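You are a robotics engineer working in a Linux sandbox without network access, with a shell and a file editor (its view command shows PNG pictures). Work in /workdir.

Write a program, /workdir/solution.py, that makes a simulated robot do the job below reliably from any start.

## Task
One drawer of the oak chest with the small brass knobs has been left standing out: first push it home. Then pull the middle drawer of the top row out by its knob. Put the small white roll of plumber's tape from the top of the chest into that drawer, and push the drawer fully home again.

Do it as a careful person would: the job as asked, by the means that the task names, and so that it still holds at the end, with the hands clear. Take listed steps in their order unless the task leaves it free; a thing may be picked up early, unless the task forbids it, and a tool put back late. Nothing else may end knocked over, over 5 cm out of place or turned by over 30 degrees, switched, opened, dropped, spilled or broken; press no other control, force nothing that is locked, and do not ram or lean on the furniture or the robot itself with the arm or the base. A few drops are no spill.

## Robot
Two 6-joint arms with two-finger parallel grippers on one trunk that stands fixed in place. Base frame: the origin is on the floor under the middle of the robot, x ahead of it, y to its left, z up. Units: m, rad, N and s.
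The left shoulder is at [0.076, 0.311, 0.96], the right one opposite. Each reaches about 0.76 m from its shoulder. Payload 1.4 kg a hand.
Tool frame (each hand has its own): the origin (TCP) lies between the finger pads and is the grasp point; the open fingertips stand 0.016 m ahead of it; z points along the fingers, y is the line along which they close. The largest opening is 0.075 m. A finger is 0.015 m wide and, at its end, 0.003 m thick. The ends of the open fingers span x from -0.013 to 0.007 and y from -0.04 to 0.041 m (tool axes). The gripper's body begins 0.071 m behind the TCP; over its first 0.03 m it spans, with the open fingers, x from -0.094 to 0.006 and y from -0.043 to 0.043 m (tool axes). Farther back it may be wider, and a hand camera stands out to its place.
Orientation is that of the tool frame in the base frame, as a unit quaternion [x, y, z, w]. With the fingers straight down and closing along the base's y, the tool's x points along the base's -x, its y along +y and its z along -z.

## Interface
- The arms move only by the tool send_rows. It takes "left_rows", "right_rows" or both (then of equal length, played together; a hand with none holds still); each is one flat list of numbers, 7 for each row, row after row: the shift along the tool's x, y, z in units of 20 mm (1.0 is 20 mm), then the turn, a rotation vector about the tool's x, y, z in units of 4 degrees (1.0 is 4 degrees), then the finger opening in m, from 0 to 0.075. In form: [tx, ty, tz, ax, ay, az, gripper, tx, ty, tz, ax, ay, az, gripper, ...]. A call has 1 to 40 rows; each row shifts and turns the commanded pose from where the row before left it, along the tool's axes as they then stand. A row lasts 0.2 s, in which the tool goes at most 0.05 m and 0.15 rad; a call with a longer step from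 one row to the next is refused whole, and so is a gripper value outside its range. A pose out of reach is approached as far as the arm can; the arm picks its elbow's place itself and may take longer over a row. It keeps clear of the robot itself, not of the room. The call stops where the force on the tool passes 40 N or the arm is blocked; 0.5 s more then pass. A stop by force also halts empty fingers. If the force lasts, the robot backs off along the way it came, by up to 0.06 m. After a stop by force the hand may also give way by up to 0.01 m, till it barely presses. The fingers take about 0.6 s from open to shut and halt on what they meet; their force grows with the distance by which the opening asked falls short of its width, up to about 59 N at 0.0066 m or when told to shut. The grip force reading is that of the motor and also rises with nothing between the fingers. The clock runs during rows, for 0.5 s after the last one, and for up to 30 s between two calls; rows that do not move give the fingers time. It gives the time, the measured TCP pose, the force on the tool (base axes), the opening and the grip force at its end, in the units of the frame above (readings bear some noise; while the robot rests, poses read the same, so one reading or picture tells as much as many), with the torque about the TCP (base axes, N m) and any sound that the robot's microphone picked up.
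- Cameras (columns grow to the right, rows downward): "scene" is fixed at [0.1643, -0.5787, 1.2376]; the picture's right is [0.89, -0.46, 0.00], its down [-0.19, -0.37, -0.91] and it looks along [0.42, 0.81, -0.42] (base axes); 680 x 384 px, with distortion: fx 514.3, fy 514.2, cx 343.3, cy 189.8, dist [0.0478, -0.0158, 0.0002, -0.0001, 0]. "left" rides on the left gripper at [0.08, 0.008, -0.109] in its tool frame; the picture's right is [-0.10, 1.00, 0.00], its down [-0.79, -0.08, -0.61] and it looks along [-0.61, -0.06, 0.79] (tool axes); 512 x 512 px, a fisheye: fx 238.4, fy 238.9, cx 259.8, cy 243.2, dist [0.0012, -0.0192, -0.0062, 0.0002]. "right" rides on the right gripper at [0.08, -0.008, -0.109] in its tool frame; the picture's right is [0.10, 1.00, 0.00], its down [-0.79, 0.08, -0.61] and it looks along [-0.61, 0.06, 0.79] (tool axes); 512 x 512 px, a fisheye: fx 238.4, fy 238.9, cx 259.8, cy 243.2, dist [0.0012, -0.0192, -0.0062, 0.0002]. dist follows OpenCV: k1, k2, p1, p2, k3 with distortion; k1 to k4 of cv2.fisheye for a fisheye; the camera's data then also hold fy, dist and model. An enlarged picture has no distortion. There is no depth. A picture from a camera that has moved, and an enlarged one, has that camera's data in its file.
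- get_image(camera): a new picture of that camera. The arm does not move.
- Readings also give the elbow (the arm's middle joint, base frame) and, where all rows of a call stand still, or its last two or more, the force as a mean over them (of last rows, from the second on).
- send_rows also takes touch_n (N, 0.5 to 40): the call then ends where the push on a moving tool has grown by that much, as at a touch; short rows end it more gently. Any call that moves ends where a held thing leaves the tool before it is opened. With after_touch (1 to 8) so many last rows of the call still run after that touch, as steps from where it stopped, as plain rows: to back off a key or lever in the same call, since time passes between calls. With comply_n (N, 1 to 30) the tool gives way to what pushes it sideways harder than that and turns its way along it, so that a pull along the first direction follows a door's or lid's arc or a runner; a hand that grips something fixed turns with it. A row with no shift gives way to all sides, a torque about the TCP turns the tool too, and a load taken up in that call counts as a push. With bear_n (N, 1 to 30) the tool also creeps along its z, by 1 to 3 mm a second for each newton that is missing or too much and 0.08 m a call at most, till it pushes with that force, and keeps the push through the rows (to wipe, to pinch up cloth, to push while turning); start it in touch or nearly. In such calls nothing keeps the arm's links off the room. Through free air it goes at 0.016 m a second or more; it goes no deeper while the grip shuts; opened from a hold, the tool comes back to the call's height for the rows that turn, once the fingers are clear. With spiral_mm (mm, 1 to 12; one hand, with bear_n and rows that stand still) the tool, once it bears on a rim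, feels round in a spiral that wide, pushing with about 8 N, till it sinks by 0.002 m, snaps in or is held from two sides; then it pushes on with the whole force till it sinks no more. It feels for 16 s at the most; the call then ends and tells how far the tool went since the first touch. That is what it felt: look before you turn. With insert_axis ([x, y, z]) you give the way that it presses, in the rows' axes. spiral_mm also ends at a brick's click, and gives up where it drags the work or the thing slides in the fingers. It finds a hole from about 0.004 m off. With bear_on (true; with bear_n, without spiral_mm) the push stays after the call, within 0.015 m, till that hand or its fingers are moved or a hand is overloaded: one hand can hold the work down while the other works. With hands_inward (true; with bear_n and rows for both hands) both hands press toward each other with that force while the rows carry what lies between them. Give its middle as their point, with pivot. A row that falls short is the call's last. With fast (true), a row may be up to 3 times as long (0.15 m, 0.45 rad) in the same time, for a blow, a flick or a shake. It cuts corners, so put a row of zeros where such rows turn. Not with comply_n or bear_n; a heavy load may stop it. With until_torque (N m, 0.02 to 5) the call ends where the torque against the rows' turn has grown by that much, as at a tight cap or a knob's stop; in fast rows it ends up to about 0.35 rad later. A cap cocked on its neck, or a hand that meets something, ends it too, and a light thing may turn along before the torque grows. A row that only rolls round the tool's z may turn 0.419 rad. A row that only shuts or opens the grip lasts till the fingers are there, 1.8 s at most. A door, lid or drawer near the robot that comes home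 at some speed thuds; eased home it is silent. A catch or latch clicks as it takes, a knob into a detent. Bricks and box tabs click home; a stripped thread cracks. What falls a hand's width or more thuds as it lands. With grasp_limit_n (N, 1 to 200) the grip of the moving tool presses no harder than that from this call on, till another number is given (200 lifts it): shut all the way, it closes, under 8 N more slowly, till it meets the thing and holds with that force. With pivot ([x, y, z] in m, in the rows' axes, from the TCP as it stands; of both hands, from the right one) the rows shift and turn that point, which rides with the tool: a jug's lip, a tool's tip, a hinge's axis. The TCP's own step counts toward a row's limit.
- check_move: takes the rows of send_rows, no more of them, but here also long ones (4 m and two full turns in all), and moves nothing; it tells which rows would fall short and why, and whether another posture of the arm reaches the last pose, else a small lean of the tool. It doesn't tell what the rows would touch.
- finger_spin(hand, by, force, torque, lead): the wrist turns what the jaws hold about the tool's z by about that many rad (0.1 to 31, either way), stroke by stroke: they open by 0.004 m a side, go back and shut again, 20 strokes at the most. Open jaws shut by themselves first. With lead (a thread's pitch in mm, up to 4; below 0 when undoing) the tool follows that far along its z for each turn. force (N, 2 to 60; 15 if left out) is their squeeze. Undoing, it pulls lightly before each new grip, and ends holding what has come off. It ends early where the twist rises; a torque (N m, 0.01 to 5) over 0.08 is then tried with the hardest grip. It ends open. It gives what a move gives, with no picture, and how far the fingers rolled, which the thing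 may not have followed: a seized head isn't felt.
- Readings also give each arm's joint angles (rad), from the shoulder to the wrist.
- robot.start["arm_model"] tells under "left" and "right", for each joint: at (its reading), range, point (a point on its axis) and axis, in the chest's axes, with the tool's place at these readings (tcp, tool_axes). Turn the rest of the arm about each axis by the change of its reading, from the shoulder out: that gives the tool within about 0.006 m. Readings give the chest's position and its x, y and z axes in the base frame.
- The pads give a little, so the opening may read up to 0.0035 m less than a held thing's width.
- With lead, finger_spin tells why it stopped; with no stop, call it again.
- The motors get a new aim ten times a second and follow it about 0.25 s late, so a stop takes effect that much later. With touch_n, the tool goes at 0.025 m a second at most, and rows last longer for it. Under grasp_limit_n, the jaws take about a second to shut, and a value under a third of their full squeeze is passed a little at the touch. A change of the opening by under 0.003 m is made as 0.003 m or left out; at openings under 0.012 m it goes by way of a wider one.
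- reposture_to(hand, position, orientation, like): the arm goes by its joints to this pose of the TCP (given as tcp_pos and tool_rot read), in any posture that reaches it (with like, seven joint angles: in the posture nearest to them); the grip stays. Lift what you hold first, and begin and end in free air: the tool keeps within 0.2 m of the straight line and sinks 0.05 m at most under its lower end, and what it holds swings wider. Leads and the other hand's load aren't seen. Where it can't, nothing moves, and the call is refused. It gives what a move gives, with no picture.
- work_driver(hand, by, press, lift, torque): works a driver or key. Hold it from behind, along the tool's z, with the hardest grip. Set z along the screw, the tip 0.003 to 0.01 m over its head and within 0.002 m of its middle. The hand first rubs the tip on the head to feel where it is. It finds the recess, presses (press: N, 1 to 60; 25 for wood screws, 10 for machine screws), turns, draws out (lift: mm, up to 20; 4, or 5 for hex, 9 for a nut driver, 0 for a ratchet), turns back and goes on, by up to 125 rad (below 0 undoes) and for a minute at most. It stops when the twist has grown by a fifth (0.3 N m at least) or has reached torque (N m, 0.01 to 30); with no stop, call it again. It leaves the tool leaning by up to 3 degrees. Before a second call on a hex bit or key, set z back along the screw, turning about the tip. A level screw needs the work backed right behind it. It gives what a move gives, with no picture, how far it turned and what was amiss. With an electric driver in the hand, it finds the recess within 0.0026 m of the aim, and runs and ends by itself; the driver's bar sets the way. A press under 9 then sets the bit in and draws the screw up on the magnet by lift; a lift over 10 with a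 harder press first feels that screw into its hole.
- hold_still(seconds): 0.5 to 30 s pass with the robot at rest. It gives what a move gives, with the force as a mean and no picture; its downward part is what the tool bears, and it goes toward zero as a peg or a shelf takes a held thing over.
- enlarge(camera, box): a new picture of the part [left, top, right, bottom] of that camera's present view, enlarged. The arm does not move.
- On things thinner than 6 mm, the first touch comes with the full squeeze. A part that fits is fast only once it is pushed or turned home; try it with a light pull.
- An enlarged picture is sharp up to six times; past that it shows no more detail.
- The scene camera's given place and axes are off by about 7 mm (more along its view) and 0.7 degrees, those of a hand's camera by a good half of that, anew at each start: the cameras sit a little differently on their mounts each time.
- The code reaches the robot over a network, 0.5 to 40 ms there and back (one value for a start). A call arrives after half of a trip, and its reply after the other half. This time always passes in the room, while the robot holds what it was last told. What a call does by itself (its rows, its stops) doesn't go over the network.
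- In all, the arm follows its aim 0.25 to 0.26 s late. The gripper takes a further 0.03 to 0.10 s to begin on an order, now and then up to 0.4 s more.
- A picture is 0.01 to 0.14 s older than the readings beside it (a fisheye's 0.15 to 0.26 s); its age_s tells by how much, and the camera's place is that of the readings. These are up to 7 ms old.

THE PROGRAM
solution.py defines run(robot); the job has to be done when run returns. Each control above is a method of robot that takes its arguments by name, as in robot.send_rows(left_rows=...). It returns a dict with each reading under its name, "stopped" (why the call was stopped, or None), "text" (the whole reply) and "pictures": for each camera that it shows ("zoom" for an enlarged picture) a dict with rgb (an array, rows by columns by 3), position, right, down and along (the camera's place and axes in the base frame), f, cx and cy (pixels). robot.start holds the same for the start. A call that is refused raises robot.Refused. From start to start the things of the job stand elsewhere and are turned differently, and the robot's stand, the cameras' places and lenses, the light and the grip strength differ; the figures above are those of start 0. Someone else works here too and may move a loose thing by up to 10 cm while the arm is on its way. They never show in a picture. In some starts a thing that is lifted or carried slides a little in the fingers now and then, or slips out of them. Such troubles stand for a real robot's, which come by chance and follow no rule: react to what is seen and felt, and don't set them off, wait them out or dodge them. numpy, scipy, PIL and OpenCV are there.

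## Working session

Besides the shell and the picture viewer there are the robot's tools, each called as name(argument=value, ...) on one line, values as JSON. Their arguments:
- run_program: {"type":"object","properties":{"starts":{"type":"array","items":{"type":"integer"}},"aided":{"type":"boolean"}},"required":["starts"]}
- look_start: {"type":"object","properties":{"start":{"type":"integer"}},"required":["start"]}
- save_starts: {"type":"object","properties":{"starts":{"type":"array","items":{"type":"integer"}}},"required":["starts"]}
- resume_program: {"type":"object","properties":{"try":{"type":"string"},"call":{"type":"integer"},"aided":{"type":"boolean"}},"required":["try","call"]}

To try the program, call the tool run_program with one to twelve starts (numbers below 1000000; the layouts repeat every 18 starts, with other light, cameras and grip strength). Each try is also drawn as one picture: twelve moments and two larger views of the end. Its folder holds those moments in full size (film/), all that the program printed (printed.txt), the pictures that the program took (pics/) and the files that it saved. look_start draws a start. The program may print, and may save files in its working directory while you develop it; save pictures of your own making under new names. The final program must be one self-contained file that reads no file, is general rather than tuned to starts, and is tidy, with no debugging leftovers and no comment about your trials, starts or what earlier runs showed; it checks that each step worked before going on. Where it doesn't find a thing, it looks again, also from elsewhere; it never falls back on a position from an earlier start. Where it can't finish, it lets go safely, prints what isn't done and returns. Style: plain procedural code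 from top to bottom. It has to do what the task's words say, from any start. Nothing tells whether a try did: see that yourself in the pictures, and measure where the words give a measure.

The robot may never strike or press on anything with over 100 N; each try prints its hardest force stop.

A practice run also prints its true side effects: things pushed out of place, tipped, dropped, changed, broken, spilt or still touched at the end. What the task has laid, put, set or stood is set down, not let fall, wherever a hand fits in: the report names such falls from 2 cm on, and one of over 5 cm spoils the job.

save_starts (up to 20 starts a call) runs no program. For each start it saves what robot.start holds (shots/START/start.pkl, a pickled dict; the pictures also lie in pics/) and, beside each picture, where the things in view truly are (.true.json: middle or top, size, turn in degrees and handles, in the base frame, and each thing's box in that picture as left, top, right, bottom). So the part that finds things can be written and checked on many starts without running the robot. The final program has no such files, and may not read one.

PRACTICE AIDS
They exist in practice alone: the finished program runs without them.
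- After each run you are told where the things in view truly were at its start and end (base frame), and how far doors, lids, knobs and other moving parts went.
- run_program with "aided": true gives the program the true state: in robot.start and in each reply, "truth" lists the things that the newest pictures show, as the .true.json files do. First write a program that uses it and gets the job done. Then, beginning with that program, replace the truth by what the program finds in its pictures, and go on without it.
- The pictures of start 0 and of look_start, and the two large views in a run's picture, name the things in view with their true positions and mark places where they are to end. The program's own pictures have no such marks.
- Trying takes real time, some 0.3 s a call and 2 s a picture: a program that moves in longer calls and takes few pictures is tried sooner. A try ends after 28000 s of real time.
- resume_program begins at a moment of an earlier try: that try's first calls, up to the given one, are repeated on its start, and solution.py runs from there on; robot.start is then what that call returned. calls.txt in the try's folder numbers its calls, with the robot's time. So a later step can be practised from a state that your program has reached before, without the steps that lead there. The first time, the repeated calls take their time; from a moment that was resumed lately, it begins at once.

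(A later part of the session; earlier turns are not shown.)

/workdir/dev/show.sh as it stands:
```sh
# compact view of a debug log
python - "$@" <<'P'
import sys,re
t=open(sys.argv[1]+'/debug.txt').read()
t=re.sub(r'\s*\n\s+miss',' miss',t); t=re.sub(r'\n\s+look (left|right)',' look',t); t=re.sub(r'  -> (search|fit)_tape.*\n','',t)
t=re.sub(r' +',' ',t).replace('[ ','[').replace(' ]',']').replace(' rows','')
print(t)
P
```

run_program(starts=[54,56,57,58,59,60,61,62,63,64,66,67])

```text
start 54: the program ran to its end; ended at 190 s after 113 calls; force stops 0; side effects: none; picture: runs/018_start54/film.png
truly, at the start (base frame, m): elbows drawer middle [0.639, 0.167, 0.765], slid to 0.12 (shut 0.0, open 0.2); couplings drawer middle [0.759, -0.05, 0.765], slid to 0.0 (shut 0.0, open 0.2); thread tape middle [0.692, -0.04, 0.866], turned -38.0 degrees
truly, at the end (base frame, m): elbows drawer middle [0.759, 0.167, 0.765], slid to -0.0 (shut 0.0, open 0.2); couplings drawer middle [0.759, -0.05, 0.765], slid to -0.0 (shut 0.0, open 0.2); thread tape middle [0.782, -0.068, 0.742], turned 24.0 degrees
truly, parts that move: elbows drawer slides from 0 (shut) to 200 (open) mm: 120 at the start, -0 to 120 on the way, -0 at the end; couplings drawer slides from 0 (shut) to 200 (open) mm: 0 at the start, 0 to 190.2 on the way, -0 at the end; pipe caps drawer slides from 0 (shut) to 200 (open) mm: 0 at the start, 0 to 0 on the way, 0 at the end; hinges drawer slides from 0 (shut) to 200 (open) mm: 0 at the start, 0 to 0 on the way, 0 at the end; knobs drawer slides from 0 (shut) to 200 (open) mm: 0 at the start, 0 to 0 on the way, 0 at the end; bobbers drawer slides from 0 (shut) to 200 (open) mm: 0 at the start, 0 to 0 on the way, 0 at the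 end; sinkers drawer slides from 0 (shut) to 200 (open) mm: 0 at the start, 0 to 0 on the way, 0 at the end; corks drawer slides from 0 (shut) to 200 (open) mm: 0 at the start, 0 to 0 on the way, 0 at the end

start 56: the program ran to its end; ended at 185 s after 110 calls; force stops 0; side effects: none; picture: runs/018_start56/film.png
truly, at the start (base frame, m): elbows drawer middle [0.589, 0.167, 0.765], slid to 0.12 (shut 0.0, open 0.2); couplings drawer middle [0.709, -0.05, 0.765], slid to 0.0 (shut 0.0, open 0.2); thread tape middle [0.722, -0.031, 0.866], turned 135.0 degrees; pipe caps drawer middle [0.709, -0.267, 0.765], slid to 0.0 (shut 0.0, open 0.2); brackets drawer middle [0.709, -0.267, 0.655], slid to 0.0 (shut 0.0, open 0.2)
truly, at the end (base frame, m): elbows drawer middle [0.709, 0.167, 0.765], slid to -0.0 (shut 0.0, open 0.2); couplings drawer middle [0.709, -0.05, 0.765], slid to -0.0 (shut 0.0, open 0.2); thread tape middle [0.723, -0.073, 0.742], turned -135.0 degrees
truly, parts that move: elbows drawer slides from 0 (shut) to 200 (open) mm: 120 at the start, -0 to 120 on the way, -0 at the end; couplings drawer slides from 0 (shut) to 200 (open) mm: 0 at the start, 0 to 191.2 on the way, -0 at the end; pipe caps drawer slides from 0 (shut) to 200 (open) mm: 0 at the start, 0 to 0 on the way, 0 at the end; brackets drawer slides from 0 (shut) to 200 (open) mm: 0 at the start, 0 to 0 on the way, 0 at the end; hinges drawer slides from 0 (shut) to 200 (open) mm: 0 at the start, 0 to 0 on the way, 0 at the end; knobs drawer slides from 0 (shut) to 200 (open) mm: 0 at the start, 0 to 0 on the way, 0 at the end; bobbers drawer slides from 0 (shut) to 200 (open) mm: 0 at the start, 0 to 0 on the way, 0 at the end; sinkers drawer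 slides from 0 (shut) to 200 (open) mm: 0 at the start, 0 to 0 on the way, 0 at the end

start 57: the program ran to its end; ended at 172 s after 96 calls; force stops 0; side effects: none; picture: runs/018_start57/film.png
truly, at the start (base frame, m): elbows drawer middle [0.676, 0.268, 0.765], slid to 0.12 (shut 0.0, open 0.2); couplings drawer middle [0.607, 0.029, 0.765], slid to 0.0 (shut 0.0, open 0.2); thread tape middle [0.608, -0.075, 0.866], turned 139.0 degrees; pipe caps drawer middle [0.454, -0.124, 0.765], slid to 0.0 (shut 0.0, open 0.2); brackets drawer middle [0.454, -0.124, 0.655], slid to 0.0 (shut 0.0, open 0.2); wax tin middle [0.697, -0.442, 0.915], turned 45.0 degrees; line drawer middle [0.454, -0.124, 0.545], slid to 0.0 (shut 0.0, open 0.2); copper elbow middle [0.612, 0.268, 0.744], turned -129.0 degrees
truly, at the end (base frame, m): elbows drawer middle [0.761, 0.183, 0.765], slid to -0.0 (shut 0.0, open 0.2); couplings drawer middle [0.607, 0.029, 0.765], slid to -0.0 (shut 0.0, open 0.2); thread tape middle [0.607, 0.017, 0.742], turned 170.0 degrees; pipe caps drawer middle [0.454, -0.124, 0.765], slid to 0.0 (shut 0.0, open 0.2)
truly, parts that move: elbows drawer slides from 0 (shut) to 200 (open) mm: 120 at the start, -0 to 120 on the way, -0 at the end; couplings drawer slides from 0 (shut) to 200 (open) mm: 0 at the start, 0 to 189.2 on the way, -0 at the end; pipe caps drawer slides from 0 (shut) to 200 (open) mm: 0 at the start, 0 to 0 on the way, 0 at the end; brackets drawer slides from 0 (shut) to 200 (open) mm: 0 at the start, 0 to 0 on the way, 0 at the end; line drawer slides from 0 (shut) to 200 (open) mm: 0 at the start, 0 to 0 on the way, 0 at the end; knobs drawer slides from 0 (shut) to 200 (open) mm: 0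 at the start, 0 to 0 on the way, 0 at the end; hinges drawer slides from 0 (shut) to 200 (open) mm: 0 at the start, 0 to 0 on the way, 0 at the end; bobbers drawer slides from 0 (shut) to 200 (open) mm: 0 at the start, 0 to 0 on the way, 0 at the end

start 58: the program ran to its end; ended at 186 s after 111 calls; force stops 0; side effects: none; picture: runs/018_start58/film.png
truly, at the start (base frame, m): elbows drawer middle [0.589, 0.167, 0.765], slid to 0.12 (shut 0.0, open 0.2); couplings drawer middle [0.709, -0.05, 0.765], slid to 0.0 (shut 0.0, open 0.2); thread tape middle [0.721, -0.12, 0.866], turned -177.0 degrees
truly, at the end (base frame, m): elbows drawer middle [0.709, 0.167, 0.765], slid to -0.0 (shut 0.0, open 0.2); couplings drawer middle [0.709, -0.05, 0.765], slid to -0.0 (shut 0.0, open 0.2); thread tape middle [0.74, -0.068, 0.742], turned -113.0 degrees
truly, parts that move: elbows drawer slides from 0 (shut) to 200 (open) mm: 120 at the start, -0 to 120 on the way, -0 at the end; couplings drawer slides from 0 (shut) to 200 (open) mm: 0 at the start, 0 to 191.8 on the way, -0 at the end; pipe caps drawer slides from 0 (shut) to 200 (open) mm: 0 at the start, 0 to 0 on the way, 0 at the end; knobs drawer slides from 0 (shut) to 200 (open) mm: 0 at the start, 0 to 0 on the way, 0 at the end; hinges drawer slides from 0 (shut) to 200 (open) mm: 0 at the start, 0 to 0 on the way, 0 at the end; bobbers drawer slides from 0 (shut) to 200 (open) mm: 0 at the start, 0 to 0 on the way, 0 at the end; sinkers drawer slides from 0 (shut) to 200 (open) mm: 0 at the start, 0 to 0 on the way, 0 at the end; corks drawer slides from 0 (shut) to 200 (open) mm: 0 at the start, 0 to 0 on the way, 0 at the end

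start 59: the program ran to its end; ended at 179 s after 106 calls; force stops 0; side effects: none; picture: runs/018_start59/film.png
truly, at the start (base frame, m): elbows drawer middle [0.539, 0.167, 0.765], slid to 0.12 (shut 0.0, open 0.2); couplings drawer middle [0.659, -0.05, 0.765], slid to 0.0 (shut 0.0, open 0.2); thread tape middle [0.621, 0.107, 0.866], turned -81.0 degrees; pipe caps drawer middle [0.659, -0.267, 0.765], slid to 0.0 (shut 0.0, open 0.2); brackets drawer middle [0.659, -0.267, 0.655], slid to 0.0 (shut 0.0, open 0.2); copper elbow middle [0.489, 0.231, 0.744], turned -83.0 degrees; copper elbow middle [0.495, 0.174, 0.744], turned -98.0 degrees; copper elbow middle [0.493, 0.122, 0.744], turned -84.0 degrees; copper elbow middle [0.567, 0.172, 0.744], turned -95.0 degrees; copper elbow middle [0.567, 0.231, 0.744], turned -105.0 degrees; knobs drawer middle [0.659, -0.05, 0.655], slid to 0.0 (shut 0.0, open 0.2); line drawer middle [0.659, -0.267, 0.545], slid to 0.0 (shut 0.0, open 0.2)
truly, at the end (base frame, m): elbows drawer middle [0.659, 0.167, 0.765], slid to -0.0 (shut 0.0, open 0.2); couplings drawer middle [0.659, -0.05, 0.765], slid to -0.0 (shut 0.0, open 0.2); thread tape middle [0.689, -0.033, 0.742], turned -154.0 degrees
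truly, parts that move: elbows drawer slides from 0 (shut) to 200 (open) mm: 120 at the start, -0 to 120 on the way, -0 at the end; couplings drawer slides from 0 (shut) to 200 (open) mm: 0 at the start, 0 to 184.8 on the way, -0 at the end; pipe caps drawer slides from 0 (shut) to 200 (open) mm: 0 at the start, 0 to 0 on the way, 0 at the end; brackets drawer slides from 0 (shut) to 200 (open) mm: 0 at the start, 0 to 0 on the way, 0 at the end; knobs drawer slides from 0 (shut) to 200 (open) mm: 0 at the start, 0 to 0 on the way, 0 at the end; line drawer slides from 0 (shut) to 200 (open) mm: 0 at the start, 0 to 0 on the way, 0 at the end; hinges drawer slides from 0 (shut) to 200 (open) mm: 0 at the start, 0 to 0 on the way, 0 at the end; bobbers drawer slides from 0 (shut) to 200 (open) mm: 0 at the start, 0 to 0 on the way, 0 at the end

start 60: the program ran to its end; ended at 186 s after 114 calls; force stops 0; side effects: none; picture: runs/018_start60/film.png
truly, at the start (base frame, m): elbows drawer middle [0.539, 0.167, 0.765], slid to 0.12 (shut 0.0, open 0.2); couplings drawer middle [0.659, -0.05, 0.765], slid to 0.0 (shut 0.0, open 0.2); thread tape middle [0.766, -0.087, 0.866], turned -177.0 degrees; copper elbow middle [0.567, 0.172, 0.744], turned -95.0 degrees; copper elbow middle [0.567, 0.231, 0.744], turned -105.0 degrees
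truly, at the end (base frame, m): elbows drawer middle [0.659, 0.167, 0.765], slid to -0.0 (shut 0.0, open 0.2); couplings drawer middle [0.659, -0.05, 0.765], slid to -0.0 (shut 0.0, open 0.2); thread tape middle [0.694, -0.066, 0.742], turned -100.0 degrees
truly, parts that move: elbows drawer slides from 0 (shut) to 200 (open) mm: 120 at the start, -0 to 120 on the way, -0 at the end; couplings drawer slides from 0 (shut) to 200 (open) mm: 0 at the start, 0 to 184.3 on the way, -0 at the end; pipe caps drawer slides from 0 (shut) to 200 (open) mm: 0 at the start, 0 to 0 on the way, 0 at the end; hinges drawer slides from 0 (shut) to 200 (open) mm: 0 at the start, 0 to 0 on the way, 0 at the end; knobs drawer slides from 0 (shut) to 200 (open) mm: 0 at the start, 0 to 0 on the way, 0 at the end; bobbers drawer slides from 0 (shut) to 200 (open) mm: 0 at the start, 0 to 0 on the way, 0 at the end; sinkers drawer slides from 0 (shut) to 200 (open) mm: 0 at the start, 0 to 0 on the way, 0 at the end; corks drawer slides from 0 (shut) to 200 (open) mm: 0 at the start, 0 to 0 on the way, 0 at the end

start 61: the program ran to its end; ended at 14 s after 10 calls; force stops 0; side effects: none; picture: runs/018_start61/film.png
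truly, at the start (base frame, m): elbows drawer middle [0.334, 0.57, 0.765], slid to 0.12 (shut 0.0, open 0.2); couplings drawer middle [0.572, 0.501, 0.765], slid to 0.0 (shut 0.0, open 0.2); thread tape middle [0.68, 0.504, 0.866], turned -163.0 degrees; copper elbow middle [0.333, 0.506, 0.744], turned -39.0 degrees; copper elbow middle [0.297, 0.544, 0.744], turned -53.0 degrees; copper elbow middle [0.253, 0.579, 0.744], turned -38.0 degrees; copper elbow middle [0.35, 0.593, 0.744], turned -50.0 degrees; copper elbow middle [0.308, 0.635, 0.744], turned -60.0 degrees; hinges drawer middle [0.418, 0.655, 0.655], slid to 0.0 (shut 0.0, open 0.2)
truly, at the end (base frame, m): elbows drawer middle [0.334, 0.57, 0.765], slid to 0.12 (shut 0.0, open 0.2); couplings drawer middle [0.572, 0.501, 0.765], slid to 0.0 (shut 0.0, open 0.2); thread tape middle [0.68, 0.504, 0.866], turned -163.0 degrees; copper elbow middle [0.333, 0.506, 0.744], turned -39.0 degrees; copper elbow middle [0.297, 0.544, 0.744], turned -53.0 degrees; copper elbow middle [0.35, 0.593, 0.744], turned -50.0 degrees; copper elbow middle [0.308, 0.635, 0.744], turned -60.0 degrees
truly, parts that move: elbows drawer slides from 0 (shut) to 200 (open) mm: 120 at the start, 120 to 120 on the way, 120 at the end; couplings drawer slides from 0 (shut) to 200 (open) mm: 0 at the start, 0 to 0 on the way, 0 at the end; hinges drawer slides from 0 (shut) to 200 (open) mm: 0 at the start, 0 to 0 on the way, 0 at the end; knobs drawer slides from 0 (shut) to 200 (open) mm: 0 at the start, 0 to 0 on the way, 0 at the end
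Stopped, as the left arm is held up. Not done: pushing the open drawer home, pulling the middle drawer out, putting the tape in, pushing the middle drawer home.

start 62: the program ran to its end; ended at 177 s after 114 calls; force stops 0; side effects: none; picture: runs/018_start62/film.png
truly, at the start (base frame, m): elbows drawer middle [0.589, 0.167, 0.765], slid to 0.12 (shut 0.0, open 0.2); couplings drawer middle [0.709, -0.05, 0.765], slid to 0.0 (shut 0.0, open 0.2); thread tape middle [0.708, -0.08, 0.866], turned -34.0 degrees
truly, at the end (base frame, m): elbows drawer middle [0.709, 0.167, 0.765], slid to -0.0 (shut 0.0, open 0.2); couplings drawer middle [0.709, -0.05, 0.765], slid to -0.0 (shut 0.0, open 0.2); thread tape middle [0.743, -0.071, 0.742], turned 33.0 degrees
truly, parts that move: elbows drawer slides from 0 (shut) to 200 (open) mm: 120 at the start, -0 to 120 on the way, -0 at the end; couplings drawer slides from 0 (shut) to 200 (open) mm: 0 at the start, 0 to 191.4 on the way, -0 at the end; pipe caps drawer slides from 0 (shut) to 200 (open) mm: 0 at the start, 0 to 0 on the way, 0 at the end; knobs drawer slides from 0 (shut) to 200 (open) mm: 0 at the start, 0 to 0 on the way, 0 at the end; hinges drawer slides from 0 (shut) to 200 (open) mm: 0 at the start, 0 to 0 on the way, 0 at the end; bobbers drawer slides from 0 (shut) to 200 (open) mm: 0 at the start, 0 to 0 on the way, 0 at the end; sinkers drawer slides from 0 (shut) to 200 (open) mm: 0 at the start, 0 to 0 on the way, 0 at the end; corks drawer slides from 0 (shut) to 200 (open) mm: 0 at the start, 0 to 0 on the way, 0 at the end

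start 63: the program ran to its end; ended at 164 s after 91 calls; force stops 0; side effects: none; picture: runs/018_start63/film.png
truly, at the start (base frame, m): elbows drawer middle [0.539, 0.167, 0.765], slid to 0.12 (shut 0.0, open 0.2); couplings drawer middle [0.659, -0.05, 0.765], slid to 0.0 (shut 0.0, open 0.2); thread tape middle [0.594, 0.101, 0.866], turned 33.0 degrees; pipe caps drawer middle [0.659, -0.267, 0.765], slid to 0.0 (shut 0.0, open 0.2); brackets drawer middle [0.659, -0.267, 0.655], slid to 0.0 (shut 0.0, open 0.2); knobs drawer middle [0.659, -0.05, 0.655], slid to 0.0 (shut 0.0, open 0.2); line drawer middle [0.659, -0.267, 0.545], slid to 0.0 (shut 0.0, open 0.2)
truly, at the end (base frame, m): elbows drawer middle [0.659, 0.167, 0.765], slid to -0.0 (shut 0.0, open 0.2); couplings drawer middle [0.659, -0.05, 0.765], slid to -0.0 (shut 0.0, open 0.2); thread tape middle [0.683, -0.038, 0.742], turned -34.0 degrees
truly, parts that move: elbows drawer slides from 0 (shut) to 200 (open) mm: 120 at the start, -0 to 120 on the way, -0 at the end; couplings drawer slides from 0 (shut) to 200 (open) mm: 0 at the start, 0 to 191.3 on the way, -0 at the end; pipe caps drawer slides from 0 (shut) to 200 (open) mm: 0 at the start, 0 to 0 on the way, 0 at the end; brackets drawer slides from 0 (shut) to 200 (open) mm: 0 at the start, 0 to 0 on the way, 0 at the end; knobs drawer slides from 0 (shut) to 200 (open) mm: 0 at the start, 0 to 0 on the way, 0 at the end; line drawer slides from 0 (shut) to 200 (open) mm: 0 at the start, 0 to 0 on the way, 0 at the end; hinges drawer slides from 0 (shut) to 200 (open) mm: 0 at the start, 0 to 0 on the way, 0 at the end; bobbers drawer slides from 0 (shut) to 200 (open) mm: 0 at the start, 0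 to 0 on the way, 0 at the end

start 64: the program ran to its end; ended at 183 s after 109 calls; force stops 0; side effects: none; picture: runs/018_start64/film.png
truly, at the start (base frame, m): elbows drawer middle [0.489, 0.167, 0.765], slid to 0.12 (shut 0.0, open 0.2); couplings drawer middle [0.609, -0.05, 0.765], slid to 0.0 (shut 0.0, open 0.2); thread tape middle [0.671, -0.128, 0.866], turned -174.0 degrees; copper elbow middle [0.517, 0.231, 0.744], turned -105.0 degrees
truly, at the end (base frame, m): elbows drawer middle [0.609, 0.167, 0.765], slid to -0.0 (shut 0.0, open 0.2); couplings drawer middle [0.609, -0.05, 0.765], slid to -0.0 (shut 0.0, open 0.2); thread tape middle [0.628, -0.069, 0.742], turned -81.0 degrees
truly, parts that move: elbows drawer slides from 0 (shut) to 200 (open) mm: 120 at the start, -0 to 120 on the way, -0 at the end; couplings drawer slides from 0 (shut) to 200 (open) mm: 0 at the start, 0 to 188.7 on the way, -0 at the end; pipe caps drawer slides from 0 (shut) to 200 (open) mm: 0 at the start, 0 to 0 on the way, 0 at the end; knobs drawer slides from 0 (shut) to 200 (open) mm: 0 at the start, 0 to 0 on the way, 0 at the end; hinges drawer slides from 0 (shut) to 200 (open) mm: 0 at the start, 0 to 0 on the way, 0 at the end; bobbers drawer slides from 0 (shut) to 200 (open) mm: 0 at the start, 0 to 0 on the way, 0 at the end; sinkers drawer slides from 0 (shut) to 200 (open) mm: 0 at the start, 0 to 0 on the way, 0 at the end; corks drawer slides from 0 (shut) to 200 (open) mm: 0 at the start, 0 to 0 on the way, 0 at the end

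start 66: the program ran to its end; ended at 212 s after 124 calls; force stops 0; side effects: none; picture: runs/018_start66/film.png
truly, at the start (base frame, m): elbows drawer middle [0.589, 0.217, 0.765], slid to 0.12 (shut 0.0, open 0.2); couplings drawer middle [0.709, 0.0, 0.765], slid to 0.0 (shut 0.0, open 0.2); thread tape middle [0.715, 0.131, 0.866], turned -45.0 degrees; pipe caps drawer middle [0.709, -0.217, 0.765], slid to 0.0 (shut 0.0, open 0.2); brackets drawer middle [0.709, -0.217, 0.655], slid to 0.0 (shut 0.0, open 0.2); copper elbow middle [0.617, 0.222, 0.744], turned -95.0 degrees; copper elbow middle [0.617, 0.281, 0.744], turned -105.0 degrees
truly, at the end (base frame, m): elbows drawer middle [0.709, 0.217, 0.765], slid to -0.0 (shut 0.0, open 0.2); couplings drawer middle [0.709, 0.0, 0.765], slid to -0.0 (shut 0.0, open 0.2); thread tape middle [0.735, 0.017, 0.742], turned -127.0 degrees
truly, parts that move: elbows drawer slides from 0 (shut) to 200 (open) mm: 120 at the start, -0 to 120 on the way, -0 at the end; couplings drawer slides from 0 (shut) to 200 (open) mm: 0 at the start, 0 to 190.5 on the way, -0 at the end; pipe caps drawer slides from 0 (shut) to 200 (open) mm: 0 at the start, 0 to 0 on the way, 0 at the end; brackets drawer slides from 0 (shut) to 200 (open) mm: 0 at the start, 0 to 0 on the way, 0 at the end; knobs drawer slides from 0 (shut) to 200 (open) mm: 0 at the start, 0 to 0 on the way, 0 at the end; hinges drawer slides from 0 (shut) to 200 (open) mm: 0 at the start, 0 to 0 on the way, 0 at the end; bobbers drawer slides from 0 (shut) to 200 (open) mm: 0 at the start, 0 to 0 on the way, 0 at the end; sinkers drawer slides from 0 (shut) to 200 (open) mm: 0 at the start, 0 to 0 on the way, 0 at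 the end

start 67: the program ran to its end; ended at 213 s after 128 calls; force stops 0; side effects: none; picture: runs/018_start67/film.png
truly, at the start (base frame, m): elbows drawer middle [0.589, 0.167, 0.765], slid to 0.12 (shut 0.0, open 0.2); couplings drawer middle [0.709, -0.05, 0.765], slid to 0.0 (shut 0.0, open 0.2); thread tape middle [0.753, -0.128, 0.866], turned -7.0 degrees
truly, at the end (base frame, m): elbows drawer middle [0.709, 0.167, 0.765], slid to -0.0 (shut 0.0, open 0.2); couplings drawer middle [0.709, -0.05, 0.765], slid to -0.0 (shut 0.0, open 0.2); thread tape middle [0.722, -0.07, 0.742], turned 88.0 degrees
truly, parts that move: elbows drawer slides from 0 (shut) to 200 (open) mm: 120 at the start, -0 to 120 on the way, -0 at the end; couplings drawer slides from 0 (shut) to 200 (open) mm: 0 at the start, 0 to 190.2 on the way, -0 at the end; pipe caps drawer slides from 0 (shut) to 200 (open) mm: 0 at the start, 0 to 0 on the way, 0 at the end; knobs drawer slides from 0 (shut) to 200 (open) mm: 0 at the start, 0 to 0 on the way, 0 at the end; hinges drawer slides from 0 (shut) to 200 (open) mm: 0 at the start, 0 to 0 on the way, 0 at the end; bobbers drawer slides from 0 (shut) to 200 (open) mm: 0 at the start, 0 to 0 on the way, 0 at the end; sinkers drawer slides from 0 (shut) to 200 (open) mm: 0 at the start, 0 to 0 on the way, 0 at the end; corks drawer slides from 0 (shut) to 200 (open) mm: 0 at the start, 0 to 0 on the way, 0 at the end
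```

```bash
cd /workdir; sh dev/show.sh runs/018_start61; cat runs/018_start61/calls.txt; ls runs/018_start61 runs/018_start61/pics; cat runs/018_start61/printed.txt
```

```text
start 
== travel right <[-757.1 -443.9 1026.6] h-79 t13 r-1>
 #1 3.1 r 8 <[-754.1 -439. 1023.8] h-79 t13 r-1> w75.0 F[1.3 0.1 -1.3] miss [3.1 4.9 -2.8 0.2 -0. 0.3] slack 0.26
 #2 4.3 r 1 <[-757.4 -444.4 1028.3] h-79 t13 r-1> w75.0 F[-1.9 2. -2.7] miss [-0.2 -0.5 1.7 -0.1 -0.4 0.3] slack 0.25
== travel left <[-205.2 -0.4 968.9] h-0 t30 r0>
 #3 7.1 l 9 <[-204.6 0.5 970.] h-0 t30 r0> w75.0 F[0. 1.2 1.1] miss [0.7 0.9 1.1 0.1 0.4 -0.4] slack 0.50
 #4 get_image look labels 15 used [-33. 24.4 3.6 -3.6 -1.5 5.8]
 #5 get_image look labels 15 used [-0.1 0.1 -0. -0. -0. 0.]
 -> find_open_drawer 0
== push_home 0
 -> plan_push left <[-134.8 285.5 784.8] h-30 t70 r0> <[-14.8 285.5 784.8] h-30 t70 r0>
== travel left <[-160.1 305.5 814.8] h-30 t70 r0>
 #6 9.5 l 14 <[-212.1 121.9 948.] h-7 t40 r-6> w0.0 F[3.3 -0.8 2.7] ["left hand out of reach, approached as far as the arm can: row 4 (row 4: the arm would meet the robot's body; short by 0.014 m and 0.035 rad)"] miss [-52. -183.6 133.2 4.5 30.2 20.6] slack 0.24
 #7 10.4 l 10 <[-212.1 122. 948.] h-7 t40 r-6> w0.0 F[1.4 -0.7 2.] ["left hand out of reach, approached as far as the arm can: row 1 (row 1: the arm would meet the robot's body; short by 0.031 m and 0.087 rad)"] miss [-51.9 -183.5 133.2 4.5 30.2 20.6] slack 0.24
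 #8 11.3 l 10 <[-212.1 121.9 948.] h-7 t40 r-6> w0.0 F[1.5 -0.9 1.9] ["left hand out of reach, approached as far as the arm can: row 1 (row 1: the arm would meet the robot's body; short by 0.031 m and 0.087 rad)"] miss [-52. -183.6 133.2 4.5 30.2 20.6] slack 0.24
== travel left <[-148.3 157.8 1037.1] h-12 t18 r-2>
 #9 13.1 l 4 <[-151.1 162.1 1028.9] h-13 t18 r-1> w0.0 F[-0.8 -2.4 -1.9] miss [-2.8 4.3 -8.1 0.5 -0.9 -0.5] slack 0.29
 #10 14.3 l 1 <[-148.1 156.3 1038.3] h-12 t18 r-2> w0.0 F[-3.1 -0.6 -2.2] miss [0.2 -1.5 1.2 -0.2 0.1 -0.1] slack 0.24

1 3.1 s send_rows
2 4.3 s send_rows
3 7.1 s send_rows
4 7.1 s get_image
5 7.5 s get_image
6 9.5 s send_rows
7 10.4 s send_rows
8 11.3 s send_rows
9 13.1 s send_rows
10 14.3 s send_rows
runs/018_start61:
calls.txt
debug.txt
film
film.png
looks.pkl
pics
printed.txt
solution.py

runs/018_start61/pics:
000_left.json
000_left.png
000_right.json
000_right.png
000_scene.json
000_scene.png
005_left.json
005_left.png
006_left.json
006_left.png
Stopped, as the left arm is held up. Not done: pushing the open drawer home, pulling the middle drawer out, putting the tape in, pushing the middle drawer home.
```

```bash
cd /workdir; wc -l src/*.py; cat src/a_head.py src/b_geom.py src/f_move.py
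```

```text
   69 src/a_head.py
  103 src/b_geom.py
  161 src/c_chest.py
   88 src/d_things.py
  226 src/e_plan.py
  227 src/f_move.py
  167 src/g_drawers.py
  227 src/h_tape.py
 1268 total
"""Shut the open drawer of the oak chest, then put the roll of tape away in the middle top drawer.

The hands' cameras place each hand against the grid of drawer labels. Every reach is chosen among
many hand poses by how well a model of the arm clears a model of the chest and of the robot.
"""
import itertools

import cv2
import numpy as np
from scipy.ndimage import map_coordinates
from scipy.sparse.csgraph import dijkstra
from scipy.spatial.transform import Rotation

X, Y, Z = np.eye(3)
HANDS = ("left", "right")
OPEN, KNOB_OPENING, TAPE_OPENING = 0.075, 0.05, 0.06
TAPE_GRIP = 25
HOVER = 0.035

# The chest's frame: the origin is on the floor under the face of the middle column of drawers,
# x runs into the chest, y to the left as seen from the front, z up.
COLUMN_PITCH, ROW_PITCH = 0.217, 0.11
DRAWERS = [(row, column) for row in range(6) for column in (1, 0, -1)]
MIDDLE = DRAWERS.index((0, 0))
DRAWER_AT = np.array([[0.0, column * COLUMN_PITCH, -row * ROW_PITCH] for row, column in DRAWERS])
LABEL_Z, LABEL_HALF = 0.806, (0.0425, 0.011)
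BEFORE_LABELS = np.array([-0.1, 0.0, LABEL_Z])
KNOB, KNOB_WIDTH = np.array([-0.024, 0.0, 0.768]), 0.024
TRAVEL, WIDE_OPEN = 0.2, 0.19
FLOOR_Z, TOP_Z = 0.736, 0.86
TOP_FRONT, TOP_BACK, TOP_HALF_WIDTH = 0.007, 0.295, 0.337
TAPE_RADIUS, HOLE_RADIUS, TAPE_HEIGHT = 0.0258, 0.0197, 0.013

# Boxes, each as its lowest and highest corner.
FURNITURE = np.array([
    [[0.014, -0.33, 0.0], [0.3, 0.33, 0.725]],                          # the case under the top row
    [[0.014, 0.1, 0.725], [0.3, 0.33, 0.842]],                          # and beside the middle drawer
    [[0.014, -0.33, 0.725], [0.3, -0.1, 0.842]],
    [[-0.03, -0.33, 0.0], [0.014, 0.33, 0.6]],                          # the lower drawers' knobs
    [[TOP_FRONT, -TOP_HALF_WIDTH, 0.835], [0.3, TOP_HALF_WIDTH, TOP_Z]],
    [[TOP_BACK, -2.0, 0.0], [1.0, 2.0, 0.9]],                           # the bench behind it
    [[0.31, -0.45, 0.9], [0.4, 2.0, 1.03]]])                            # and its back board
DRAWER_FRONT = np.array([
    [[0.0, -0.105, 0.725], [0.016, 0.105, 0.832]],
    [[-0.03, -0.012, 0.756], [0.0, 0.012, 0.78]]])                      # the knob
DRAWER_BODY = np.array([
    [[0.014, 0.094, 0.73], [0.26, 0.1, 0.818]],
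    [[0.014, -0.1, 0.73], [0.26, -0.094, 0.818]],
    [[0.014, -0.1, 0.73], [0.02, 0.1, 0.818]],
    [[0.02, -0.1, 0.73], [0.06, 0.1, 0.767]]])                          # fittings that the front hides
STAND = np.array([                                                      # the robot's own, in its base frame
    [[-0.1, -0.445, 0.0], [0.177, 0.445, 0.855]],
    [[-0.065, -0.025, 0.86], [-0.015, 0.025, 1.9]]])

ARM_BASE = {"left": np.array([0.06, 0.3, 0.96]), "right": np.array([0.06, -0.3, 0.96])}
SHOULDER_OFFSET, UPPER_ARM, FOREARM, FOREARM_BEND, WRIST_LINK = 0.02, 0.264, 0.2523, 0.24, 0.0736
WRIST_IN_TOOL = np.array([-0.044, 0.0, -0.1665])
FRICTION_LAG = np.array([0.0035, 0.003, 0.0075, 0.006, 0.0055, 0.005])   # rad, for each joint
FRICTION_LAG_BY_REACH = np.array([0, 0.018, 0, 0, 0, 0])
JOINT_SAG = np.array([0, 0.019, 0.012, 0.042, 0.034, 0])                # rad for each metre of level reach
JOINT_OFFSET = np.array([0.007, 0.005, 0.005, 0.038, 0.022, 0.05])      # rad, the usual size of the unknown offsets
ARM_LEAN = -0.015 * Y
FINGERS_DOWN = np.diag([-1.0, 1.0, -1.0])
FINGER_PAD = np.array([-0.004, 0.0, 0.0])
FINGERTIP = np.array([0.0, 0.0, 0.016])
FINGER_CORNER = np.array([0.007, 0.0, 0.016])                           # the lowest point of a tilted hand
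FINGER_FRONT = np.array([-0.006, 0.0, 0.016])                          # and its foremost
FINGER_OUTLINE = np.array([[0.007, 0.012, -0.021], [0.007, 0.0074, -0.011], [0.007, 0.0022, 0.016],
                           FINGER_CORNER, [-0.005, 0.0, 0.016], [-0.03, 0.0, -0.016]])


# ---------------------------------------------------------------- geometry and cameras

def turn(vector):
    return cv2.Rodrigues(np.asarray(vector, float))[0]


def turn_vector(matrix):
    return Rotation.from_matrix(matrix).as_rotvec()


def pose(axes, position):
    result = np.eye(4)
    result[:3, :3], result[:3, 3] = axes, position
    return result


def shifted(frame, shift):
    return pose(frame[:3, :3], frame[:3, 3] + shift)


def carry(frame, points):
    """Points given in a frame, seen from the frame's parent."""
    return np.asarray(points) @ frame[:3, :3].T + frame[:3, 3]


def local(frame, points):
    return (np.asarray(points) - frame[:3, 3]) @ frame[:3, :3]


def unit(vectors):
    return vectors / (np.linalg.norm(vectors, axis=-1, keepdims=True) + 1e-12)


def camera_pose(picture):
    axes = np.column_stack([picture["right"], picture["down"], picture["along"]])
    return pose(Rotation.from_matrix(axes).as_matrix(), picture["position"])


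def lens_factor(picture, square):
    """Radial distortion, as a function of the squared angle (fisheye) or squared radius."""
    model, k = picture.get("model"), picture.get("dist")
    if model == "fisheye":
        return 1 + square * (k[0] + square * (k[1] + square * (k[2] + square * k[3])))
    if k is not None:
        square = np.minimum(square, 1.5)
        return 1 + square * (k[0] + square * (k[1] + square * k[4]))
    return np.ones_like(square)


def project(picture, camera, points):
    seen = local(camera, points)
    radius = np.hypot(seen[..., 0], seen[..., 1]) + 1e-12
    angle = np.minimum(np.arctan2(radius, seen[..., 2]), 1.5)
    spread = angle if picture.get("model") == "fisheye" else np.tan(angle)
    scale = spread * lens_factor(picture, spread ** 2) / radius
    focal = np.array([picture["f"], picture.get("fy", picture["f"])])
    return seen[..., :2] * scale[..., None] * focal + [picture["cx"], picture["cy"]]


def rays(picture, pixels):
    """Unit directions of pixels, in the camera's axes."""
    focal = np.array([picture["f"], picture.get("fy", picture["f"])])
    flat = (np.asarray(pixels, float) - [picture["cx"], picture["cy"]]) / focal
    spread = radius = np.linalg.norm(flat, axis=-1, keepdims=True)
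    for _ in range(10):
        spread = radius / lens_factor(picture, np.minimum(spread ** 2, 2.2))
    angle = spread if picture.get("model") == "fisheye" else np.arctan(spread)
    return np.concatenate([unit(flat) * np.sin(angle), np.cos(angle)], axis=-1)


def sample(image, pixels):
    return map_coordinates(image, [pixels[..., 1], pixels[..., 0]], order=1, cval=0.0)


def in_view(picture, pixels, margin=3):
    height, width = picture["rgb"].shape[:2]
    inside = np.all((pixels > margin) & (pixels < [width - 1 - margin, height - 1 - margin]), axis=-1)
    if picture.get("model") == "fisheye":
        inside &= np.linalg.norm(pixels - [picture["cx"], picture["cy"]], axis=-1) < width / 2 - 2 - margin
    return inside


def robust_fit(misfit, prior, count, scale, rounds=4):
    """Gauss-Newton from zero; misfits much over the scale count little, the prior's always count."""
    values = np.zeros(count)
    for _ in range(rounds):
        errors = misfit(values)
        weights = 1 / (scale * np.sqrt(1 + (errors / scale) ** 2))
        here = np.r_[errors * weights, prior(values)]
        slopes = np.column_stack([(np.r_[misfit(values + step) * weights, prior(values + step)] - here) / 1e-5
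                                  for step in 1e-5 * np.eye(count)])
        values = values - np.linalg.lstsq(slopes, here, rcond=None)[0]
    return values


def nudged(frame, values):
    return pose(turn(values[3:6]) @ frame[:3, :3], frame[:3, 3] + values[:3])


def pose_miss(frame, expected, spread):
    return np.r_[frame[:3, 3] - expected[:3, 3], turn_vector(frame[:3, :3] @ expected[:3, :3].T)] / spread


# ---------------------------------------------------------------- knowing where the hands are

def joint_slopes(hand, tool):
    """How a tool shifts and turns with each joint."""
    _, places, axes = (values[0] for values in arm_posture(hand, tool[None]))
    return np.vstack([np.cross(axes, tool[:3, 3] - places).T, axes.T])


def reading_error(hand, tool):
    """The usual shift and turn of a tool from its reading, and how they vary with each of the arm's unknown offsets.

    The joints' offsets shift a tool least where it points down in front of its shoulder."""
    joints = joint_slopes(hand, tool)
    made_up = np.diag([1, 1, 1, 0, 0, 0]) @ joint_slopes(hand, pose(FINGERS_DOWN, ARM_BASE[hand] + 0.35 * X))
    base_turns = np.vstack([np.cross(np.eye(3), tool[:3, 3] - ARM_BASE[hand]).T, np.eye(3)])
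    usual = base_turns @ ARM_LEAN - joints @ (JOINT_SAG * joints[2])
    return usual, np.hstack([(joints - made_up) * JOINT_OFFSET, 0.004 * base_turns, 0.003 * np.eye(6, 3),
                             0.005 * np.eye(6, 3, -3) @ tool[:3, :3]])


def register(job):
    """Fits the chest's place and the arms' offsets to all looks so far; those from near the present pose count most."""
    unknowns = {"left": np.s_[3:18], "right": np.s_[18:33]}
    for _ in range(2):
        slopes, misses = [np.diag([1e-3] * 3 + [1] * 30)], [np.zeros(33)]
        for hand, read, camera in job["looks"]:
            truly, slope = job["chest"] @ camera @ np.linalg.inv(job[hand]["mount"]), np.zeros((6, 33))
            slope[:3, :3], slope[5, 2] = -np.column_stack([X, Y, np.cross(Z, (truly - job["chest"])[:3, 3])]), -1
            usual, slope[:, unknowns[hand]] = reading_error(hand, read)
            away = pose_distance(read[None], read_tool(job, hand)[None]).item()
            spread = min(0.0004 + 0.02 * away, 0.0012) * np.repeat([1, 3], 3)
            slopes.append(slope / spread[:, None])
            misses.append(pose_miss(truly, read, spread) - usual / spread)
        values = np.linalg.lstsq(np.vstack(slopes), np.concatenate(misses), rcond=None)[0]
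        job["chest"] = nudged(job["chest"], np.r_[values[:2], 0, 0, 0, values[2]])
    for hand in HANDS:
        read = read_tool(job, hand)
        usual, slope = reading_error(hand, read)
        job[hand]["error"] = np.linalg.inv(read) @ nudged(read, usual + slope @ values[unknowns[hand]])


def wide_guesses(job, hand, directions, out):
    """A few unlike poses of a hand's camera that pair spots with labels well, out of all that the wrist's offsets allow."""
    read, camera_on_read = read_tool(job, hand), job[hand]["error"] @ job[hand]["mount"]
    errors = np.column_stack(grid(*[np.linspace(-3.6, 3.6, 13)] * 3)) @ reading_error(hand, read)[1][:, 3:6].T
    cameras = np.linalg.inv(job["chest"]) @ [nudged(read, error) for error in errors] @ camera_on_read
    scores = np.array([match_spots(directions, camera, out, 0.05)[2] for camera in cameras])
    for _ in range(5):
        camera = cameras[scores.argmax()]
        scores[pose_distance(cameras, camera[None])[:, 0] < 0.01] = -1
        yield camera


def place_camera(job, hand, picture, loose=None):
    """The pose of a hand's camera in the chest's frame; the labels that it shows correct the hand's place.

    A pose far from the expected one needs several labels more to speak for it."""
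    expected, directions = tool_now(job, hand) @ job[hand]["mount"], rays(picture, white_spots(picture))
    out = job["out"] if loose is None else with_out(job, loose, -10.0)["out"]
    near, far = np.repeat([0.003, 0.01], 3), np.repeat([0.02, 0.08], 3)
    trials = [(fit_spots(directions, guess, out, expected, far), far, 2.5)
              for guess in wide_guesses(job, hand, directions, out)]
    if job[hand]["placed"]:
        trials += [(expected, near, 0), (fit_spots(directions, expected, out, expected, near), near, 0)]
    best, most = expected, 0.0
    for guess, spread, doubt in trials:
        camera, _ = fit_labels(picture, guess, out, expected, spread)
        support = label_support(picture, camera, out)
        score = support[support > 0.6].sum() - doubt
        if score > most and np.linalg.norm((camera - expected)[:3, 3]) < 0.06:
            best, most = camera, score
    if most > 0.85:
        job["looks"].append((hand, read_tool(job, hand), best))
        register(job)
    return best


def check_mount(job, hand, picture):
    """Takes the camera's pose on the hand from the picture that shows the open fingers most clearly."""
    if job[hand]["mount_score"] < 0.85 and width(job, hand) > OPEN - 0.005:
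        mount, score = find_mount(picture, read_tool(job, hand), width(job, hand))
        if score > job[hand]["mount_score"]:
            job[hand].update(mount=mount, mount_score=score)


def take_picture(job, hand):
    picture = prepare(job["robot"].get_image(camera=hand)["pictures"][hand])
    check_mount(job, hand, picture)
    return picture


def look(job, hand, loose=None):
    picture = take_picture(job, hand)
    return picture, place_camera(job, hand, picture, loose)


# ---------------------------------------------------------------- moving

def send(job, hand, rows, **options):
    """Plays rows and lets the arm come to rest. Tells whether they all ran."""
    rows = [[*row, job[hand]["opening"]] for row in [*rows, [0] * 6, [0] * 6]]
    for first in range(0, len(rows), 40):
        flat = [float(value) for row in rows[first:first + 40] for value in row]
        job["reading"] = job["robot"].send_rows(**{hand + "_rows": flat}, **options)
        register(job)
        if job["reading"]["stopped"]:
            return False
    return True


def width(job, hand):
    return job["reading"][hand + "_gripper_width"]


def set_fingers(job, hand, opening, force=200):
    job[hand]["opening"] = opening
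    send(job, hand, [[0] * 6] * 3, grasp_limit_n=force)


def add_lead(job, hand, tool, change):
    """Adds a small change of the tool's pose to the joints' lead, as far as their friction holds them."""
    reach = np.linalg.norm((carry(tool, WRIST_IN_TOOL) - ARM_BASE[hand])[:2])
    most = FRICTION_LAG + reach * FRICTION_LAG_BY_REACH
    turns = np.linalg.lstsq(joint_slopes(hand, tool), change, rcond=1e-3)[0]
    job[hand]["lead"] = np.clip(job[hand]["lead"] + turns, -most, most)
    return nudged(tool, joint_slopes(hand, tool) @ job[hand]["lead"])


def move(job, hand, goals, speed):
    """Goes straight from pose to pose. Each joint's aim leads it by as much as its friction holds it back."""
    here, rows = read_tool(job, hand), []
    aim = add_lead(job, hand, here, np.zeros(6))
    for goal in goals:
        for tool in line(here, as_read(job, hand, goal), 0.2 * speed, min(1.5 * speed, 0.11)):
            for next_aim in line(aim, add_lead(job, hand, tool, pose_miss(tool, here, 0.1)), 0.04, 0.14):
                step = np.linalg.inv(aim) @ next_aim
                rows.append([*step[:3, 3] / 0.02, *np.degrees(turn_vector(step[:3, :3])) / 4])
                aim = next_aim
            here = tool
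    done = send(job, hand, rows)
    add_lead(job, hand, here, pose_miss(here, read_tool(job, hand), 1))
    job[hand]["strain"] = job[hand]["strain"] + done * pose_miss(goals[-1], tool_now(job, hand), 1)
    return done


def relax(job, hand):
    """Takes back what the moves have fallen short by since the strain was last set to zero."""
    move(job, hand, [nudged(tool_now(job, hand), -0.9 * job[hand]["strain"])], 0.04)


def miss(job, hand, goal):
    return pose_distance(tool_now(job, hand)[None], goal[None]).item()


def settle(job, hand, goal, speed=0.05, within=0.002):
    """Goes straight to a pose and makes up for what the soft joints leave undone, unless something is in the way."""
    for count in range(4):
        before = tool_now(job, hand)
        if miss(job, hand, goal) < within or not move(job, hand, [goal], speed):
            break
        if count and miss(job, hand, goal) > max(0.005, 4 * miss(job, hand, before)):
            break


def travel(job, hand, goal, speed=0.15):
    """Goes to a pose in free air, round whatever is in the way."""
    for _ in range(3):
        move(job, hand, find_route(job, hand, goal, width(job, hand)), speed)
        if miss(job, hand, goal) < 0.03:
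            return settle(job, hand, goal, within=0.005)
    raise RuntimeError(f"the {hand} arm is held up")


def park(job, hand):
    """Brings an idle hand back in front of its shoulder."""
    rest = np.linalg.inv(job["chest"]) @ rest_pose(hand) @ job[hand]["error"]
    if miss(job, hand, rest) > 0.1:
        travel(job, hand, rest)


def standoff(job, hand, tool, opening, distance):
    """A pose in free air from which a straight move leads to this pose at a drawer."""
    rise, side = np.radians(grid(np.arange(0, 106, 15), [0, -30, 30]))
    ways = np.column_stack([-np.cos(rise) * np.cos(side), np.sin(side), np.sin(rise) * np.cos(side)])
    merit = -0.002 * (rise + np.abs(side))
    for part in (0.25, 0.5, 0.75, 1):
        gaps, slack = clearance(job, hand, np.array([shifted(tool, part * distance * way) for way in ways]), opening)
        merit += np.minimum(np.minimum(gaps, 0.3 * slack), 0.03)
    return shifted(tool, distance * ways[merit.argmax()])


def new_views(job, hand, target, loose=None):
    """Pictures of a place from several sides, each with its camera's pose."""
    heading, tilt, distance = grid(np.arange(-80, 81, 10), np.arange(0, 61, 5), np.arange(0.2, 0.43, 0.03))
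    axes = attitudes(heading, tilt)
    tools = poses(axes, target - distance[:, None] * (axes @ [-0.3, 0, 0.95]), job[hand]["mount"][:3, 3])
    untried = tools[:, 2, 3] > TOP_Z + 0.05
    for wanted_heading, wanted_tilt in ((0, 30), (30, 20), (-30, 10)):
        gaps, slack = clearance(job, hand, tools, OPEN)
        free = np.flatnonzero(untried & (gaps > 0.045) & (slack > 0.1))
        if len(free):
            cost = np.abs(heading - wanted_heading) + 2 * np.abs(tilt - wanted_tilt) + 300 * np.abs(distance - 0.32)
            tool = tools[free[cost[free].argmin()]]
            untried &= pose_distance(tools, tool[None])[:, 0] > 0.05
            travel(job, hand, tool)
            yield look(job, hand, loose)


def views(job, hand, target, loose=None):
    """Pictures of a place: from where the hand is, then from other sides."""
    yield look(job, hand, loose)
    yield from new_views(job, hand, target, loose)


def use(job, hand):
    """Gives one hand the room in front of the chest. On taking over, it finds its own place there by the labels."""
    if job["busy"] == hand:
        return
    park(job, other(hand))
    job["busy"] = hand
    for picture, camera in new_views(job, hand, BEFORE_LABELS):
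        if np.sum(label_support(picture, camera, job["out"]) > 0.6) >= 4:
            job[hand]["placed"] = True
            return
    raise RuntimeError(f"the {hand} hand's camera does not show the drawers")
```

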